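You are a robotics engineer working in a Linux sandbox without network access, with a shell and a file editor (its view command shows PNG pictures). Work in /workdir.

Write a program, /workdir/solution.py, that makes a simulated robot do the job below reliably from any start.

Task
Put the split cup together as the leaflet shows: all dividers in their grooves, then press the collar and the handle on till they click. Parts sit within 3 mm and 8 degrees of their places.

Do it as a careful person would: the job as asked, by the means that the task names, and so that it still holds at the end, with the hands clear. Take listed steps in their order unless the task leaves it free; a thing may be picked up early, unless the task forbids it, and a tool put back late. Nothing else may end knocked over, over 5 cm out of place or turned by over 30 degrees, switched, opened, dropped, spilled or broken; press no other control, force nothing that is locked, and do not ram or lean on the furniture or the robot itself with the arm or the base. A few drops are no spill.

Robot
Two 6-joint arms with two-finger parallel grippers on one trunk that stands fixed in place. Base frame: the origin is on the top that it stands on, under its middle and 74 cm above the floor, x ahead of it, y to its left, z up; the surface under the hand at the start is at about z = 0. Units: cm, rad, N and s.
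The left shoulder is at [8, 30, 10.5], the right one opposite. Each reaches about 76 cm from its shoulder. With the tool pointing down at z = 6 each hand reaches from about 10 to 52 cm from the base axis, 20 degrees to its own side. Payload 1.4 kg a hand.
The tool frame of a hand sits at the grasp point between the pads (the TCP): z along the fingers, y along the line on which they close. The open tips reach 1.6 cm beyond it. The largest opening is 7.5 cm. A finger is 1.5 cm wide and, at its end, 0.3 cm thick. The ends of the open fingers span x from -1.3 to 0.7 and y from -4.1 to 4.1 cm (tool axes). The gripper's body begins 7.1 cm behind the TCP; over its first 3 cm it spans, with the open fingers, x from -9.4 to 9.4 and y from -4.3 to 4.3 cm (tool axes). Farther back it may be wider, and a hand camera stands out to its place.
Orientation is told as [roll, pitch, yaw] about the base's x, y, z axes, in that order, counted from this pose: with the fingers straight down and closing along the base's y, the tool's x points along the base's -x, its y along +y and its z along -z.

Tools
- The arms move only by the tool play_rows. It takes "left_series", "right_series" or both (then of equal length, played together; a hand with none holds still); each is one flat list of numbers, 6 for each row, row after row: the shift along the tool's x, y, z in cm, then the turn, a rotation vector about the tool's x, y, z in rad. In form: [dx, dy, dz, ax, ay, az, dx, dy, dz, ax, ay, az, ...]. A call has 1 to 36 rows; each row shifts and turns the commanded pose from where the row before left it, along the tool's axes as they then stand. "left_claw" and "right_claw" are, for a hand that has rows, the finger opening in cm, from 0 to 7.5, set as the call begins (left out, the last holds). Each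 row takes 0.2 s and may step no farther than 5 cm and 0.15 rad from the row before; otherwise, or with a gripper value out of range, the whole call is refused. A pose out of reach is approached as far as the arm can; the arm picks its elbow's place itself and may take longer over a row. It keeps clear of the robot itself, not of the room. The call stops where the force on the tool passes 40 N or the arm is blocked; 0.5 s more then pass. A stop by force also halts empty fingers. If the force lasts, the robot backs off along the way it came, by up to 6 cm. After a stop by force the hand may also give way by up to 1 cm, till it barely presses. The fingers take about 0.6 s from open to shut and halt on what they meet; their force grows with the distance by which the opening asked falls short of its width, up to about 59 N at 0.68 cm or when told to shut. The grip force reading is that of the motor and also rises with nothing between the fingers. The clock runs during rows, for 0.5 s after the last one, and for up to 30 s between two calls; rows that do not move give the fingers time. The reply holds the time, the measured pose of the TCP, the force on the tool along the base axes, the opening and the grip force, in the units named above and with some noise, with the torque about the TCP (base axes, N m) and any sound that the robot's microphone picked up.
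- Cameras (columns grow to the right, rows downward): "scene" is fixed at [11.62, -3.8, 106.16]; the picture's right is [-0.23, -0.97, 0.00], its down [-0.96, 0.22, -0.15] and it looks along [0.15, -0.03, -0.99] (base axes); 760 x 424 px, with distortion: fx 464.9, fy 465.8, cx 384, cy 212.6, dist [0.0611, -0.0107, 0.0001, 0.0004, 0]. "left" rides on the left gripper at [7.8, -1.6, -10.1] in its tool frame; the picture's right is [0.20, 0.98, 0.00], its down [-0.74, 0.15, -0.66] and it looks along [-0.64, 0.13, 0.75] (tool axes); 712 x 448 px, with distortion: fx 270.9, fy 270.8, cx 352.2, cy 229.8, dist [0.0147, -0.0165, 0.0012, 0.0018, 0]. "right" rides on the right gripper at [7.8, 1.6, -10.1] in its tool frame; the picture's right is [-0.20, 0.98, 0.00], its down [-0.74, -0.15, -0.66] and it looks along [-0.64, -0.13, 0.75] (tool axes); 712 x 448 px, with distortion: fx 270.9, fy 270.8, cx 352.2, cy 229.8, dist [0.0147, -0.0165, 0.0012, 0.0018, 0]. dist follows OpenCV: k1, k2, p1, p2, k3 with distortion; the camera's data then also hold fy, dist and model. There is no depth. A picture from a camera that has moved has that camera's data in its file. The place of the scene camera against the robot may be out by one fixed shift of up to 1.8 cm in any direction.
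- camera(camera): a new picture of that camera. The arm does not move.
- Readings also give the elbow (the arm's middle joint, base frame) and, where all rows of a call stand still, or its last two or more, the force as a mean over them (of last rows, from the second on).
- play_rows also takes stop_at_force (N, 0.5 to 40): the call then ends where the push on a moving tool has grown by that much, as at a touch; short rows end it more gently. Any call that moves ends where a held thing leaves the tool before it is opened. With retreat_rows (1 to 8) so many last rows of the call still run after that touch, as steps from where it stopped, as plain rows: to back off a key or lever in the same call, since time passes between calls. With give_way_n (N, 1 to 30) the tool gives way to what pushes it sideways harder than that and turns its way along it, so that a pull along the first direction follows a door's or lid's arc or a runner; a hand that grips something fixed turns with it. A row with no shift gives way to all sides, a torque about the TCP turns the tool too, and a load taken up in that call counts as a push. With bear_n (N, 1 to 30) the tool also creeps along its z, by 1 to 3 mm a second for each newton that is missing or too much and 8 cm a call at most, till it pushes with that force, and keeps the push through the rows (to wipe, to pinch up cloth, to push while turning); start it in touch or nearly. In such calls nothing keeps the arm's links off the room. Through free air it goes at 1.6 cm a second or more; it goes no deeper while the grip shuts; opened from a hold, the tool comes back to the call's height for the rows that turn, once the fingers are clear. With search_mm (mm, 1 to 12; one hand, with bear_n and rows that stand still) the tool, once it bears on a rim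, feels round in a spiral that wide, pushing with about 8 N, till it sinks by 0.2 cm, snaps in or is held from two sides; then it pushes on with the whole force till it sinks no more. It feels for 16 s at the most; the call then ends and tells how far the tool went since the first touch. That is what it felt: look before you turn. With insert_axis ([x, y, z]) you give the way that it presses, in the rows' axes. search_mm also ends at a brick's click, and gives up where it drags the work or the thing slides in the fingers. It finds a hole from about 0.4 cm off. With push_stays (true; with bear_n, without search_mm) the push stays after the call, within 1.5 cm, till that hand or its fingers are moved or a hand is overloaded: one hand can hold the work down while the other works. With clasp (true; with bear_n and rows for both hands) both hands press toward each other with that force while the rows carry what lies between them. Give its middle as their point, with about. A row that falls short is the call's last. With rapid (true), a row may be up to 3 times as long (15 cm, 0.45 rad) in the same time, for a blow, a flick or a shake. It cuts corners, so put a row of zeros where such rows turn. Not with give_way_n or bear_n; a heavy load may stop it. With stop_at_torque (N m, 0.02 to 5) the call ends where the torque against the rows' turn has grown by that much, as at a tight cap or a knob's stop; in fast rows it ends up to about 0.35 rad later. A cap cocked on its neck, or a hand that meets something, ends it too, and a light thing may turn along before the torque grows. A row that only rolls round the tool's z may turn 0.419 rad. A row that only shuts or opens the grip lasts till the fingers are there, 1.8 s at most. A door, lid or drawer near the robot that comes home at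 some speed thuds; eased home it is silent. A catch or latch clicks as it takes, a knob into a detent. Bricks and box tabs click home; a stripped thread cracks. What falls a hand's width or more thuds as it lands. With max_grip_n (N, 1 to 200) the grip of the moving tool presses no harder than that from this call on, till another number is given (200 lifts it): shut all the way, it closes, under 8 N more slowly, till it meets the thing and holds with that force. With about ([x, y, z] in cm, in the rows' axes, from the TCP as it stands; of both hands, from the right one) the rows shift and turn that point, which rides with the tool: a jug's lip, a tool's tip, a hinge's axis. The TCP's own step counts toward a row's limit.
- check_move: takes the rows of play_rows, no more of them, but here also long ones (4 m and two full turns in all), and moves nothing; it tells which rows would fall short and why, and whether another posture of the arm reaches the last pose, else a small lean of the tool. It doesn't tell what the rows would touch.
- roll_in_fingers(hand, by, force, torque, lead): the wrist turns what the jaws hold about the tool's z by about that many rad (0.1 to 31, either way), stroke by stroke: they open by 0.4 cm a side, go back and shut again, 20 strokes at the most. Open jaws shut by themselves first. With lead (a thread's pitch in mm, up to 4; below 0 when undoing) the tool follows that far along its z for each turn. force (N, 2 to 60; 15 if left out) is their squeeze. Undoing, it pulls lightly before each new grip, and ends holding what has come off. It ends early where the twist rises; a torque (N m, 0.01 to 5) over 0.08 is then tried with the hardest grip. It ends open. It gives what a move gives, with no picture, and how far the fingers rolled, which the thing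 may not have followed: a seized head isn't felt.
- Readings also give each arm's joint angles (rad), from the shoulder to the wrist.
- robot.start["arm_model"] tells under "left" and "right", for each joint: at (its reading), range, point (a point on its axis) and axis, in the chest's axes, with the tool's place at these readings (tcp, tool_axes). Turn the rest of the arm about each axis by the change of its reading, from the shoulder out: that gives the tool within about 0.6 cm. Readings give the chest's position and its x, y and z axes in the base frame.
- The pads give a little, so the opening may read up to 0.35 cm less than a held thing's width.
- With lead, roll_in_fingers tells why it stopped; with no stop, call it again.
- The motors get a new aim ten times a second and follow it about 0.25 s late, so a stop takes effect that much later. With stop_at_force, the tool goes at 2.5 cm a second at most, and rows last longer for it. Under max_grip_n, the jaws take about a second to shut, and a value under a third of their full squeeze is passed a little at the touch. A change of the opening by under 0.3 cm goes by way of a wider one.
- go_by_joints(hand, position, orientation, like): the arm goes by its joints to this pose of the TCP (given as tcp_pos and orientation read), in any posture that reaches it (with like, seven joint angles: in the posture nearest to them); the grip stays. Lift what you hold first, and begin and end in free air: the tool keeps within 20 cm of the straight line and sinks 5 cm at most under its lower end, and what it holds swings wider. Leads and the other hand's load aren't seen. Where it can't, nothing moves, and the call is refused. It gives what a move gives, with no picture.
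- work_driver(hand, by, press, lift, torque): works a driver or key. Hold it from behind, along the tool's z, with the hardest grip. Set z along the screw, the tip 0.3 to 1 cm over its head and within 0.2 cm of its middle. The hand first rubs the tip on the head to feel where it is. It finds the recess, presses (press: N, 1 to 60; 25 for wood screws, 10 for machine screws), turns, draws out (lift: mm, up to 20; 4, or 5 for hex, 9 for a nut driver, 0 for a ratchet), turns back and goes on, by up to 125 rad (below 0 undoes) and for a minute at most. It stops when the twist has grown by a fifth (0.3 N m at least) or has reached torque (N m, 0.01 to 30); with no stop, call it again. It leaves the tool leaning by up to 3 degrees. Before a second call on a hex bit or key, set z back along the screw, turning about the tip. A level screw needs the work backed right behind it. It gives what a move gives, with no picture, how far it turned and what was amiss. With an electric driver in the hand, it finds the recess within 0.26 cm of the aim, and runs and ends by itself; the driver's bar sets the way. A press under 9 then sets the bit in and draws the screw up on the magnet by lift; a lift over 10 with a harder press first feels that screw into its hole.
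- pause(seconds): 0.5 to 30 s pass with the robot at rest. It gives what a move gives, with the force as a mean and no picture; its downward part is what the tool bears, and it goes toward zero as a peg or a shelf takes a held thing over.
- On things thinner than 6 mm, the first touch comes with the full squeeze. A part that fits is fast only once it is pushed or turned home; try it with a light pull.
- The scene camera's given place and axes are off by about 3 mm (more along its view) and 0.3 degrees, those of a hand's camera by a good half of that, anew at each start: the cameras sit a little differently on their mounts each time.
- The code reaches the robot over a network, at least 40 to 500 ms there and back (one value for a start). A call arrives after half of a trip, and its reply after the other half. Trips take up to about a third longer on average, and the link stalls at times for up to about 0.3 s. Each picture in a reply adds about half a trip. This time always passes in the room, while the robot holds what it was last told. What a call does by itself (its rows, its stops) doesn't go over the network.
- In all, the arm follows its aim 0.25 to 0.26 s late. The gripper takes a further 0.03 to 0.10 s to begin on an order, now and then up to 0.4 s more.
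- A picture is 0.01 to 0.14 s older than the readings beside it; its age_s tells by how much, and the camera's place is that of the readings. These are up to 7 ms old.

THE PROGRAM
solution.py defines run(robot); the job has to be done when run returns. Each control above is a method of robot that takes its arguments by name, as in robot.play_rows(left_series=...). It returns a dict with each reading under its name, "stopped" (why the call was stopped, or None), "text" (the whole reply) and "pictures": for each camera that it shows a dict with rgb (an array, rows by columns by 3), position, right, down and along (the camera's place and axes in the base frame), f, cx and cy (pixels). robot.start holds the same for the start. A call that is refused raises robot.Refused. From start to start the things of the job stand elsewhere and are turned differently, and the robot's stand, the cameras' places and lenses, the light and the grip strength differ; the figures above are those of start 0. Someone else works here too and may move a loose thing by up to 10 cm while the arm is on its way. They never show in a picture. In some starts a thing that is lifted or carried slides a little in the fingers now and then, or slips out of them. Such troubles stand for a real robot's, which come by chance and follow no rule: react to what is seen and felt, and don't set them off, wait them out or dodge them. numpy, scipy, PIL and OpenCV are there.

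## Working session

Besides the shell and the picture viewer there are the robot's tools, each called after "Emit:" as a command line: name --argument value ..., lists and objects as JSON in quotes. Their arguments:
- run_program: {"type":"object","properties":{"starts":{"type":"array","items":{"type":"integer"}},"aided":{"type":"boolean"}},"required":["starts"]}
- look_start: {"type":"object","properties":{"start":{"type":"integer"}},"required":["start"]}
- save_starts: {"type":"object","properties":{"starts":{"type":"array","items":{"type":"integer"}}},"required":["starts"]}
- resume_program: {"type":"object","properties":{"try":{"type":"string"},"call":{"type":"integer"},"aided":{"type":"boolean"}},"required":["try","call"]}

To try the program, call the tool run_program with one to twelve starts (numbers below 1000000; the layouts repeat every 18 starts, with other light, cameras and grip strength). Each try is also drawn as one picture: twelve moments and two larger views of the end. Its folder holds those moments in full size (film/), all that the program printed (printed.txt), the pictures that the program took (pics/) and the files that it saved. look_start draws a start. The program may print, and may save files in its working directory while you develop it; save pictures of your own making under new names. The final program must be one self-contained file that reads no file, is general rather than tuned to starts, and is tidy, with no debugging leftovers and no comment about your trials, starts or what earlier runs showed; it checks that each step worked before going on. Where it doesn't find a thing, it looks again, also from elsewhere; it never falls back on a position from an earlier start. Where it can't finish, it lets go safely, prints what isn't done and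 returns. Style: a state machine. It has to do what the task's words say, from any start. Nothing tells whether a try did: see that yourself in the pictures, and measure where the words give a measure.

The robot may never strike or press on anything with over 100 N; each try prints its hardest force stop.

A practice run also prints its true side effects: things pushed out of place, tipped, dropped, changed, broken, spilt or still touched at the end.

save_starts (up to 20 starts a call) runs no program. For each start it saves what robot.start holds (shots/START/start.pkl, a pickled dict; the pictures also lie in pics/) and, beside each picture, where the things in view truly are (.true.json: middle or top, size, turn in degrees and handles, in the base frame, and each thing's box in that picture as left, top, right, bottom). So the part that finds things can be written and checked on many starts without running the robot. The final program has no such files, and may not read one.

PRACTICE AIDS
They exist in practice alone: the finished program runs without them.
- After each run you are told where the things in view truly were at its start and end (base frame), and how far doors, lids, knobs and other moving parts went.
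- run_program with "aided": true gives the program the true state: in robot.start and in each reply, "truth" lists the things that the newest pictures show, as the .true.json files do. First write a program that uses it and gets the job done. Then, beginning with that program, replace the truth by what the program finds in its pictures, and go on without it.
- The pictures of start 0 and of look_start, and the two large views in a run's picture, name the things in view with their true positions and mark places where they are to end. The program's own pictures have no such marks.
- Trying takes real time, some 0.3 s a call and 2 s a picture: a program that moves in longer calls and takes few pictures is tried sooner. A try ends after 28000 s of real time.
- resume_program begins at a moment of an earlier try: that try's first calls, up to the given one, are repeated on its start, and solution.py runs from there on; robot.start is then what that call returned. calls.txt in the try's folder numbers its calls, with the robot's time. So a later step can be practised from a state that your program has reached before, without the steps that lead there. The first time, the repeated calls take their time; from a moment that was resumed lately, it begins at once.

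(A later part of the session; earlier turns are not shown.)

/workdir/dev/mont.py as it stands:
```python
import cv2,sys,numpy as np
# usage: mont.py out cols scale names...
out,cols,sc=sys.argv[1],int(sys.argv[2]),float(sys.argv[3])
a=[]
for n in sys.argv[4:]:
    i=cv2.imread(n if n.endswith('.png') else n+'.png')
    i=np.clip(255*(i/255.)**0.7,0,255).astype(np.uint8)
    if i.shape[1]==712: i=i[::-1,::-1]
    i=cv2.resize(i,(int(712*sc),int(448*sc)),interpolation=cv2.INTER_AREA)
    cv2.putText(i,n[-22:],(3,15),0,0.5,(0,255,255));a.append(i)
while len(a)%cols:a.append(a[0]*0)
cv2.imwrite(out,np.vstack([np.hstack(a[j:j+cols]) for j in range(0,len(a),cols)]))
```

Emit:
run_program --starts '[0,2,4,6,9,14]' --aided true

```text
start 0: the program ran to its end; ended at 41 s after 14 calls; force stops 0; side effects: none; picture: runs/004_start0/film.png
truly, at the start (base frame, cm): tall divider middle [26.5, 6.0, 7.2], turned -90.0 degrees; tall divider middle [33.5, 18.0, 7.2], turned -90.0 degrees; short divider middle [26.5, 18.0, 6.3], turned -90.0 degrees; short divider middle [33.5, 6.0, 6.3], turned -90.0 degrees; spout collar middle [38.0, -35.1, 2.7], turned -168.0 degrees; cup handle middle [47.3, -14.1, 2.6], turned 137.0 degrees; split cup middle [29.5, -9.1, 5.3], turned -90.0 degrees; divider board middle [35.5, -8.0, 3.4], turned -90.0 degrees; folded teal painting shirt middle [38.0, 56.5, 3.1], turned -89.0 degrees; folded teal painting shirt middle [39.0, 56.9, 1.0], turned -91.0 degrees; split cup leaflet middle [63.1, -10.8, 13.3], turned -90.0 degrees; red long-sleeved shirt middle [11.2, 57.4, 2.5]
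truly, at the end (base frame, cm): tall divider middle [26.5, 6.0, 7.2], turned -90.0 degrees; tall divider middle [33.5, 18.0, 7.2], turned -90.0 degrees; short divider middle [26.5, 18.0, 6.3], turned -90.0 degrees; short divider middle [33.5, 6.0, 6.3], turned -90.0 degrees; spout collar middle [38.0, -35.1, 2.7], turned -168.0 degrees; cup handle middle [47.3, -14.1, 2.6], turned 137.0 degrees; split cup middle [29.5, -9.1, 5.3], turned -90.0 degrees; divider board middle [35.5, -8.0, 3.4], turned -90.0 degrees; split cup leaflet middle [63.1, -10.8, 13.3], turned -90.0 degrees; folded teal painting shirt middle [38.0, 56.5, 3.1], turned -89.0 degrees; folded teal painting shirt middle [39.0, 56.9, 1.0], turned -91.0 degrees; red long-sleeved shirt middle [11.2, 57.4, 2.5]
[3 2s] !! left None ["left joints allow a turn about the tool's z of: [2.094, -2.094]"]
[4 4s] !! right None ["right joints allow a turn about the tool's z of: [2.094, -2.094]"]
[6 10s] !! right None ["right joints allow a turn about the tool's z of: [1.047, -3.316]"]
[6 10s] True [ 15.94 -11.13  21.53] [ 1.29 -0.35  0.2  -0.15 -0.48 -0.97]
[7 10s]    search right:cup 0.81 (array([28.39, -7.86,  5.3 ]), -91, array([0., 0., 1.]))
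[8 20s] !! right None ["right joints allow a turn about the tool's z of: [2.094, -2.094]"]
[9 26s] !! left None ["left joints allow a turn about the tool's z of: [2.269, -2.094]"]
[9 26s] True [17.85 10.72 21.83] [-1.28 -0.34  0.21 -0.28  0.37  0.07]
[10 26s]    search left:cup 0.74 (array([ 27.92, -12.26,   5.3 ]), -93, array([0., 0., 1.]))
[11 35s] !! left None ["left joints allow a turn about the tool's z of: [2.094, -2.094]"]
[11 35s] False [ 32.91 -35.38  28.08] [-0.2  -0.26 -0.08 -0.31 -0.   -0.  ]
[13 40s] !! right None ["right joints allow a turn about the tool's z of: [3.316, -0.873]"]
[13 40s] True [ 35.92 -11.98  22.59] [ 0.68  0.11 -0.23 -0.23 -0.05  1.07]

start 2: the program ran to its end; ended at 44 s after 14 calls; force stops 0; side effects: none; picture: runs/004_start2/film.png
truly, at the start (base frame, cm): tall divider middle [26.5, 16.0, 7.2], turned -90.0 degrees; tall divider middle [33.5, 28.0, 7.2], turned -90.0 degrees; short divider middle [26.5, 28.0, 6.3], turned -90.0 degrees; short divider middle [33.5, 16.0, 6.3], turned -90.0 degrees; spout collar middle [34.8, -26.2, 2.7], turned -5.0 degrees; cup handle middle [26.4, -24.3, 2.6], turned 179.0 degrees; divider board middle [35.5, 2.0, 3.4], turned -90.0 degrees; split cup middle [29.5, 0.9, 5.3], turned -90.0 degrees; split cup leaflet middle [63.0, 2.0, 13.3], turned -90.0 degrees; folded teal painting shirt middle [38.0, 66.5, 3.1], turned -89.0 degrees; folded teal painting shirt middle [39.0, 66.9, 1.0], turned -91.0 degrees
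truly, at the end (base frame, cm): tall divider middle [26.5, 16.0, 7.2], turned -90.0 degrees; tall divider middle [33.5, 28.0, 7.2], turned -90.0 degrees; short divider middle [26.5, 28.0, 6.3], turned -90.0 degrees; short divider middle [33.5, 16.0, 6.3], turned -90.0 degrees; spout collar middle [34.8, -26.2, 2.7], turned -5.0 degrees; cup handle middle [26.4, -24.3, 2.6], turned 179.0 degrees; split cup middle [29.5, 0.9, 5.3], turned -90.0 degrees; divider board middle [35.5, 2.0, 3.4], turned -90.0 degrees; split cup leaflet middle [63.0, 2.0, 13.3], turned -90.0 degrees; folded teal painting shirt middle [38.0, 66.5, 3.1], turned -89.0 degrees; folded teal painting shirt middle [39.0, 66.9, 1.0], turned -91.0 degrees
[3 3s] !! left None ["left joints allow a turn about the tool's z of: [2.094, -2.094]"]
[4 5s] !! right None ["right joints allow a turn about the tool's z of: [2.094, -2.094]"]
[6 11s] !! right None ["right joints allow a turn about the tool's z of: [1.047, -3.316]"]
[6 11s] True [ 15.88 -10.98  21.52] [ 1.3  -0.35  0.19 -0.15 -0.47 -0.97]
[7 11s]    search right:cup 0.50 (array([27.59,  3.86,  5.3 ]), 178, array([0., 0., 1.]))
[8 21s] !! right None ["right joints allow a turn about the tool's z of: [2.094, -2.094]"]
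[9 27s] !! left None ["left joints allow a turn about the tool's z of: [2.269, -2.094]"]
[9 27s] True [17.97 10.71 21.55] [-1.27 -0.35  0.22 -0.3   0.37  0.06]
[10 27s]    search left:cup 0.87 (array([27.57, -2.39,  5.3 ]), -91, array([0., 0., 1.]))
[11 38s] !! left None ["left joints allow a turn about the tool's z of: [2.094, -2.094]"]
[11 38s] False [ 32.99 -35.39  28.14] [-0.2  -0.25 -0.09 -0.31 -0.   -0.  ]
[13 43s] !! right None ["right joints allow a turn about the tool's z of: [3.316, -0.873]"]
[13 43s] True [ 35.88 -11.94  22.6 ] [ 0.68  0.11 -0.23 -0.23 -0.05  1.07]

start 4: the program ran to its end; ended at 44 s after 14 calls; force stops 0; side effects: none; picture: runs/004_start4/film.png
truly, at the start (base frame, cm): tall divider middle [26.5, 6.0, 7.2], turned -90.0 degrees; tall divider middle [33.5, 18.0, 7.2], turned -90.0 degrees; short divider middle [26.5, 18.0, 6.3], turned -90.0 degrees; short divider middle [33.5, 6.0, 6.3], turned -90.0 degrees; spout collar middle [22.5, -29.3, 2.7], turned -14.0 degrees; cup handle middle [44.3, -22.0, 3.6], turned -154.0 degrees; split cup middle [29.5, -9.1, 5.3], turned -90.0 degrees; divider board middle [35.5, -8.0, 3.4], turned -90.0 degrees; folded teal painting shirt middle [38.0, 56.5, 3.1], turned -89.0 degrees; folded teal painting shirt middle [39.0, 56.9, 1.0], turned -91.0 degrees; split cup leaflet middle [63.0, -8.0, 13.3], turned -90.0 degrees
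truly, at the end (base frame, cm): tall divider middle [26.5, 6.0, 7.2], turned -90.0 degrees; tall divider middle [33.5, 18.0, 7.2], turned -90.0 degrees; short divider middle [26.5, 18.0, 6.3], turned -90.0 degrees; short divider middle [33.5, 6.0, 6.3], turned -90.0 degrees; spout collar middle [22.5, -29.3, 2.7], turned -14.0 degrees; cup handle middle [44.3, -22.0, 3.6], turned -154.0 degrees; split cup middle [29.5, -9.1, 5.3], turned -90.0 degrees; divider board middle [35.5, -8.0, 3.4], turned -90.0 degrees; split cup leaflet middle [63.0, -8.0, 13.3], turned -90.0 degrees; folded teal painting shirt middle [38.0, 56.5, 3.1], turned -89.0 degrees; folded teal painting shirt middle [39.0, 56.9, 1.0], turned -91.0 degrees; red long-sleeved shirt middle [11.2, 57.4, 2.5]
[3 3s] !! left None ["left joints allow a turn about the tool's z of: [2.094, -2.094]"]
[4 5s] !! right None ["right joints allow a turn about the tool's z of: [2.094, -2.094]"]
[6 12s] !! right None ["right joints allow a turn about the tool's z of: [1.047, -3.491]"]
[6 12s] True [ 15.64 -11.06  21.42] [ 1.31 -0.36  0.21 -0.15 -0.49 -0.98]
[7 12s]    search right:cup 0.84 (array([29.41, -7.46,  5.3 ]), -91, array([0., 0., 1.]))
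[8 22s] !! right None ["right joints allow a turn about the tool's z of: [2.094, -2.094]"]
[9 27s] !! left None ["left joints allow a turn about the tool's z of: [2.269, -2.094]"]
[9 27s] True [17.8  10.93 21.28] [-1.28 -0.37  0.25 -0.31  0.38  0.06]
[10 27s]    search left:cup 0.82 (array([30.05, -8.89,  5.3 ]), -91, array([0., 0., 1.]))
[11 38s] !! left None ["left joints allow a turn about the tool's z of: [2.094, -2.094]"]
[11 38s] False [ 32.91 -35.43  28.45] [-0.2  -0.24 -0.11 -0.29 -0.   -0.  ]
[13 44s] !! right None ["right joints allow a turn about the tool's z of: [3.316, -0.873]"]
[13 44s] True [ 36.   -12.09  22.57] [ 0.67  0.11 -0.23 -0.23 -0.05  1.08]

start 6: the program ran to its end; ended at 41 s after 14 calls; force stops 0; side effects: none; picture: runs/004_start6/film.png
truly, at the start (base frame, cm): tall divider middle [26.5, 1.0, 7.2], turned -90.0 degrees; tall divider middle [33.5, 13.0, 7.2], turned -90.0 degrees; short divider middle [26.5, 13.0, 6.3], turned -90.0 degrees; short divider middle [33.5, 1.0, 6.3], turned -90.0 degrees; spout collar middle [40.2, -31.6, 2.7], turned 29.0 degrees; cup handle middle [40.6, -6.9, 2.6], turned -65.0 degrees; split cup middle [29.5, -14.1, 5.3], turned -90.0 degrees; divider board middle [35.5, -13.0, 3.4], turned -90.0 degrees; folded teal painting shirt middle [38.0, 51.5, 3.1], turned -89.0 degrees; folded teal painting shirt middle [39.0, 51.9, 1.0], turned -91.0 degrees; split cup leaflet middle [63.2, -16.6, 13.3], turned -90.0 degrees; red long-sleeved shirt middle [11.2, 52.4, 2.5]
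truly, at the end (base frame, cm): tall divider middle [26.5, 1.0, 7.2], turned -90.0 degrees; tall divider middle [33.5, 13.0, 7.2], turned -90.0 degrees; short divider middle [26.5, 13.0, 6.3], turned -90.0 degrees; short divider middle [33.5, 1.0, 6.3], turned -90.0 degrees; spout collar middle [40.2, -31.6, 2.7], turned 29.0 degrees; cup handle middle [40.6, -6.9, 2.6], turned -65.0 degrees; split cup middle [29.5, -14.1, 5.3], turned -90.0 degrees; divider board middle [35.5, -13.0, 3.4], turned -90.0 degrees; folded teal painting shirt middle [38.0, 51.5, 3.1], turned -89.0 degrees; split cup leaflet middle [63.2, -16.6, 13.3], turned -90.0 degrees; folded teal painting shirt middle [39.0, 51.9, 1.0], turned -91.0 degrees; red long-sleeved shirt middle [11.2, 52.4, 2.5]
[3 2s] !! left None ["left joints allow a turn about the tool's z of: [2.094, -2.094]"]
[4 4s] !! right None ["right joints allow a turn about the tool's z of: [2.094, -2.094]"]
[6 10s] !! right None ["right joints allow a turn about the tool's z of: [1.047, -3.491]"]
[6 10s] True [ 15.41 -10.71  21.62] [ 1.32 -0.34  0.18 -0.13 -0.48 -1.  ]
[7 10s]    search right:cup 0.73 (array([ 29.97, -14.8 ,   5.3 ]), -91, array([0., 0., 1.]))
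[8 19s] !! right None ["right joints allow a turn about the tool's z of: [2.094, -2.094]"]
[9 25s] !! left None ["left joints allow a turn about the tool's z of: [2.269, -2.094]"]
[9 25s] True [17.98 10.86 21.64] [-1.27 -0.36  0.23 -0.3   0.37  0.06]
[10 25s]    search left:cup 0.57 (array([ 28.44, -13.41,   5.3 ]), 89, array([0., 0., 1.]))
[11 36s] !! left None ["left joints allow a turn about the tool's z of: [2.094, -2.094]"]
[11 36s] False [ 33.06 -35.28  28.3 ] [-0.19 -0.24 -0.1  -0.3  -0.01 -0.01]
[13 41s] !! right None ["right joints allow a turn about the tool's z of: [3.316, -0.873]"]
[13 41s] True [ 35.59 -12.12  22.71] [ 0.68  0.09 -0.22 -0.23 -0.05  1.07]

start 9: the program ran to its end; ended at 43 s after 14 calls; force stops 0; side effects: none; picture: runs/004_start9/film.png
truly, at the start (base frame, cm): tall divider middle [26.5, 16.0, 7.2], turned -90.0 degrees; tall divider middle [33.5, 28.0, 7.2], turned -90.0 degrees; short divider middle [26.5, 28.0, 6.3], turned -90.0 degrees; short divider middle [33.5, 16.0, 6.3], turned -90.0 degrees; spout collar middle [24.5, -22.7, 2.7], turned 86.0 degrees; cup handle middle [23.5, 10.6, 2.6], turned -97.0 degrees; divider board middle [35.5, 2.0, 3.4], turned -90.0 degrees; split cup middle [29.5, 0.9, 5.3], turned -90.0 degrees; split cup leaflet middle [63.0, 2.0, 13.3], turned -90.0 degrees; folded teal painting shirt middle [38.0, 66.5, 3.1], turned -89.0 degrees; folded teal painting shirt middle [39.0, 66.9, 1.0], turned -91.0 degrees
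truly, at the end (base frame, cm): tall divider middle [26.5, 16.0, 7.2], turned -90.0 degrees; tall divider middle [33.5, 28.0, 7.2], turned -90.0 degrees; short divider middle [26.5, 28.0, 6.3], turned -90.0 degrees; short divider middle [33.5, 16.0, 6.3], turned -90.0 degrees; spout collar middle [24.5, -22.7, 2.7], turned 86.0 degrees; cup handle middle [23.5, 10.6, 2.6], turned -97.0 degrees; split cup middle [29.5, 0.9, 5.3], turned -90.0 degrees; divider board middle [35.5, 2.0, 3.4], turned -90.0 degrees; split cup leaflet middle [63.0, 2.0, 13.3], turned -90.0 degrees; folded teal painting shirt middle [38.0, 66.5, 3.1], turned -89.0 degrees; folded teal painting shirt middle [39.0, 66.9, 1.0], turned -91.0 degrees
[3 3s] !! left None ["left joints allow a turn about the tool's z of: [2.094, -2.094]"]
[4 5s] !! right None ["right joints allow a turn about the tool's z of: [2.094, -2.094]"]
[6 11s] !! right None ["right joints allow a turn about the tool's z of: [1.047, -3.491]"]
[6 11s] True [ 15.48 -10.86  21.53] [ 1.32 -0.35  0.2  -0.15 -0.48 -0.99]
[7 11s]    search right:cup 0.83 (array([28.88,  1.93,  5.3 ]), -90, array([0., 0., 1.]))
[8 20s] !! right None ["right joints allow a turn about the tool's z of: [2.094, -2.094]"]
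[9 26s] !! left None ["left joints allow a turn about the tool's z of: [2.269, -2.094]"]
[9 26s] True [17.91 10.59 21.54] [-1.28 -0.35  0.23 -0.31  0.37  0.06]
[10 26s]    search left:cup 0.84 (array([29.5 ,  2.18,  5.3 ]), -92, array([0., 0., 1.]))
[11 38s] !! left None ["left joints allow a turn about the tool's z of: [2.094, -2.094]"]
[11 38s] False [ 33.04 -35.31  28.5 ] [-0.19 -0.25 -0.11 -0.3  -0.01 -0.01]
[13 43s] !! right None ["right joints allow a turn about the tool's z of: [3.316, -0.873]"]
[13 43s] True [ 35.96 -12.03  22.72] [ 0.68  0.11 -0.24 -0.22 -0.05  1.07]

start 14: the program ran to its end; ended at 43 s after 14 calls; force stops 0; side effects: none; picture: runs/004_start14/film.png
truly, at the start (base frame, cm): tall divider middle [26.5, 6.0, 7.2], turned -90.0 degrees; tall divider middle [33.5, 18.0, 7.2], turned -90.0 degrees; short divider middle [26.5, 18.0, 6.3], turned -90.0 degrees; short divider middle [33.5, 6.0, 6.3], turned -90.0 degrees; spout collar middle [28.1, -33.1, 2.7], turned 33.0 degrees; cup handle middle [40.7, -34.2, 2.6], turned -128.0 degrees; split cup middle [29.5, -9.1, 5.3], turned -90.0 degrees; divider board middle [35.5, -8.0, 3.4], turned -90.0 degrees; folded teal painting shirt middle [38.0, 56.5, 3.1], turned -89.0 degrees; folded teal painting shirt middle [39.0, 56.9, 1.0], turned -91.0 degrees; split cup leaflet middle [63.1, -8.6, 13.3], turned -90.0 degrees
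truly, at the end (base frame, cm): tall divider middle [26.5, 6.0, 7.2], turned -90.0 degrees; tall divider middle [33.5, 18.0, 7.2], turned -90.0 degrees; short divider middle [26.5, 18.0, 6.3], turned -90.0 degrees; short divider middle [33.5, 6.0, 6.3], turned -90.0 degrees; spout collar middle [28.1, -33.1, 2.7], turned 33.0 degrees; cup handle middle [40.7, -34.2, 2.6], turned -128.0 degrees; split cup middle [29.5, -9.1, 5.3], turned -90.0 degrees; divider board middle [35.5, -8.0, 3.4], turned -90.0 degrees; split cup leaflet middle [63.1, -8.6, 13.3], turned -90.0 degrees; folded teal painting shirt middle [38.0, 56.5, 3.1], turned -89.0 degrees; folded teal painting shirt middle [39.0, 56.9, 1.0], turned -91.0 degrees; red long-sleeved shirt middle [11.2, 57.4, 2.5]
[3 2s] !! left None ["left joints allow a turn about the tool's z of: [2.094, -2.094]"]
[4 5s] !! right None ["right joints allow a turn about the tool's z of: [2.094, -2.094]"]
[6 10s] !! right None ["right joints allow a turn about the tool's z of: [1.047, -3.316]"]
[6 10s] True [ 16.02 -11.01  21.31] [ 1.29 -0.36  0.21 -0.16 -0.47 -0.96]
[7 10s]    search right:cup 0.40 (array([32.11, -4.31,  5.3 ]), 93, array([0., 0., 1.]))
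[8 21s] !! right None ["right joints allow a turn about the tool's z of: [2.094, -2.094]"]
[9 27s] !! left None ["left joints allow a turn about the tool's z of: [2.269, -2.094]"]
[9 27s] True [18.07 10.87 21.55] [-1.27 -0.36  0.24 -0.31  0.37  0.05]
[10 27s]    search left:cup 0.83 (array([ 28.89, -10.94,   5.3 ]), -92, array([0., 0., 1.]))
[11 37s] !! left None ["left joints allow a turn about the tool's z of: [2.094, -2.094]"]
[11 37s] False [ 32.72 -35.33  28.57] [-0.2  -0.25 -0.11 -0.29 -0.   -0.  ]
[13 42s] !! right None ["right joints allow a turn about the tool's z of: [3.316, -0.873]"]
[13 42s] True [ 35.88 -11.77  22.49] [ 0.68  0.11 -0.23 -0.23 -0.05  1.07]
```

```bash
cd /workdir/runs; ls 004_start0/pics | head -30 | tr '\n' ' '; python3 ../dev/mont.py /tmp/a.png 3 0.66 004_start2/pics/007_right.png 004_start6/pics/010_left.png 004_start14/pics/007_right.png 004_start0/pics/012_right.png 004_start0/pics/014_right.png 004_start6/pics/005_scene.png
```

```text
000_left.json 000_left.png 000_right.json 000_right.png 000_scene.json 000_scene.png 001_left.json 001_left.png 002_right.json 002_right.png 005_scene.json 005_scene.png 008_right.json 008_right.png 013_left.json 013_left.png 016_right.json 016_right.png 018_right.json 018_right.png [ WARN:0@0.023] global loadsave.cpp:275 findDecoder imread_('004_start2/pics/007_right.png'): can't open/read file: check file path/integrity
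Traceback (most recent call last):
  File "/workdir/runs/../dev/mont.py", line 7, in <module>
    i=np.clip(255*(i/255.)**0.7,0,255).astype(np.uint8)
                   ~^~~~~
TypeError: unsupported operand type(s) for /: 'NoneType' and 'float'
```

View /tmp/a.png

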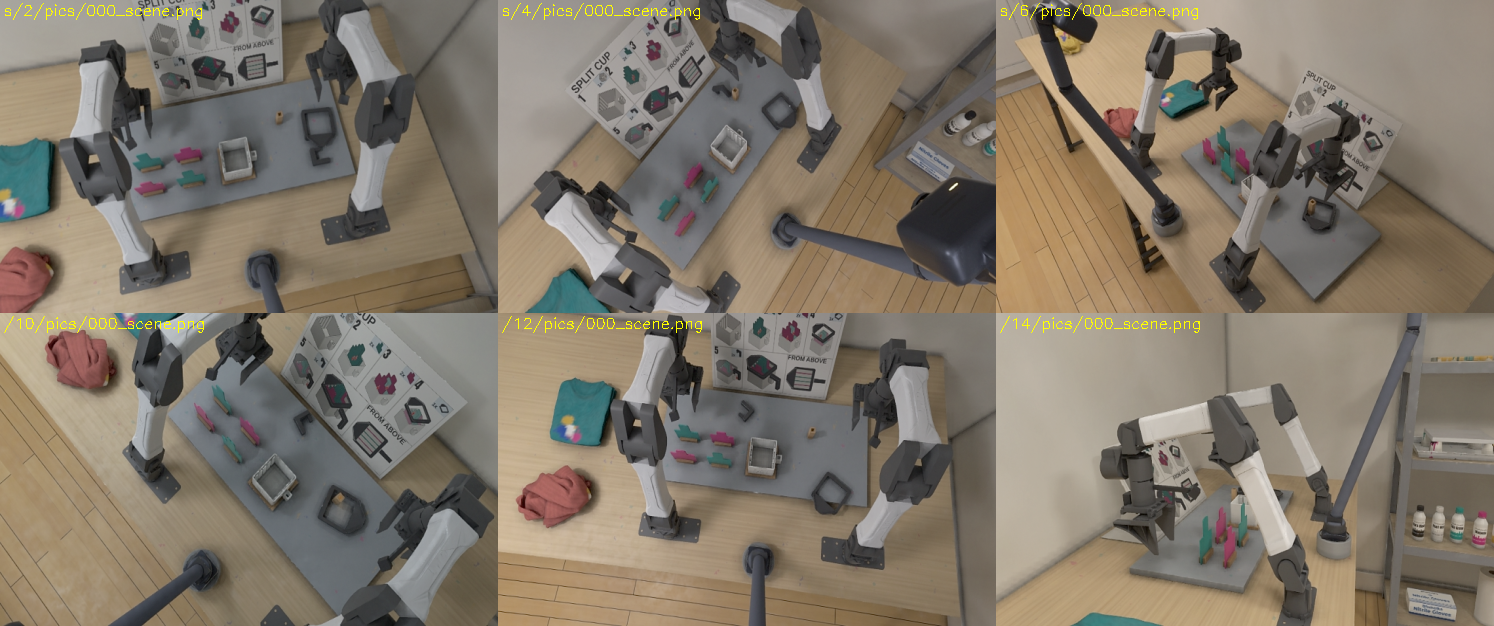

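```bash
cd /workdir/runs; cat 004_start0/calls.txt | tr '\n' ';'; p(){ ls 004_start$1/pics/*.png | sed -n $2p; }; python3 ../dev/mont.py /tmp/a.png 3 0.66 $(p 2 7) $(p 6 8) $(p 14 7) $(p 0 9) $(p 0 10) $(p 6 6)
```

```text
1 0.1 s camera;2 0.3 s camera;3 2.4 s play_rows;4 4.5 s play_rows;5 4.6 s camera;6 10.3 s play_rows;7 10.5 s camera;8 19.7 s play_rows;9 25.5 s play_rows;10 25.6 s camera;11 35.4 s play_rows;12 36.2 s camera;13 40.4 s play_rows;14 40.5 s camera;
```

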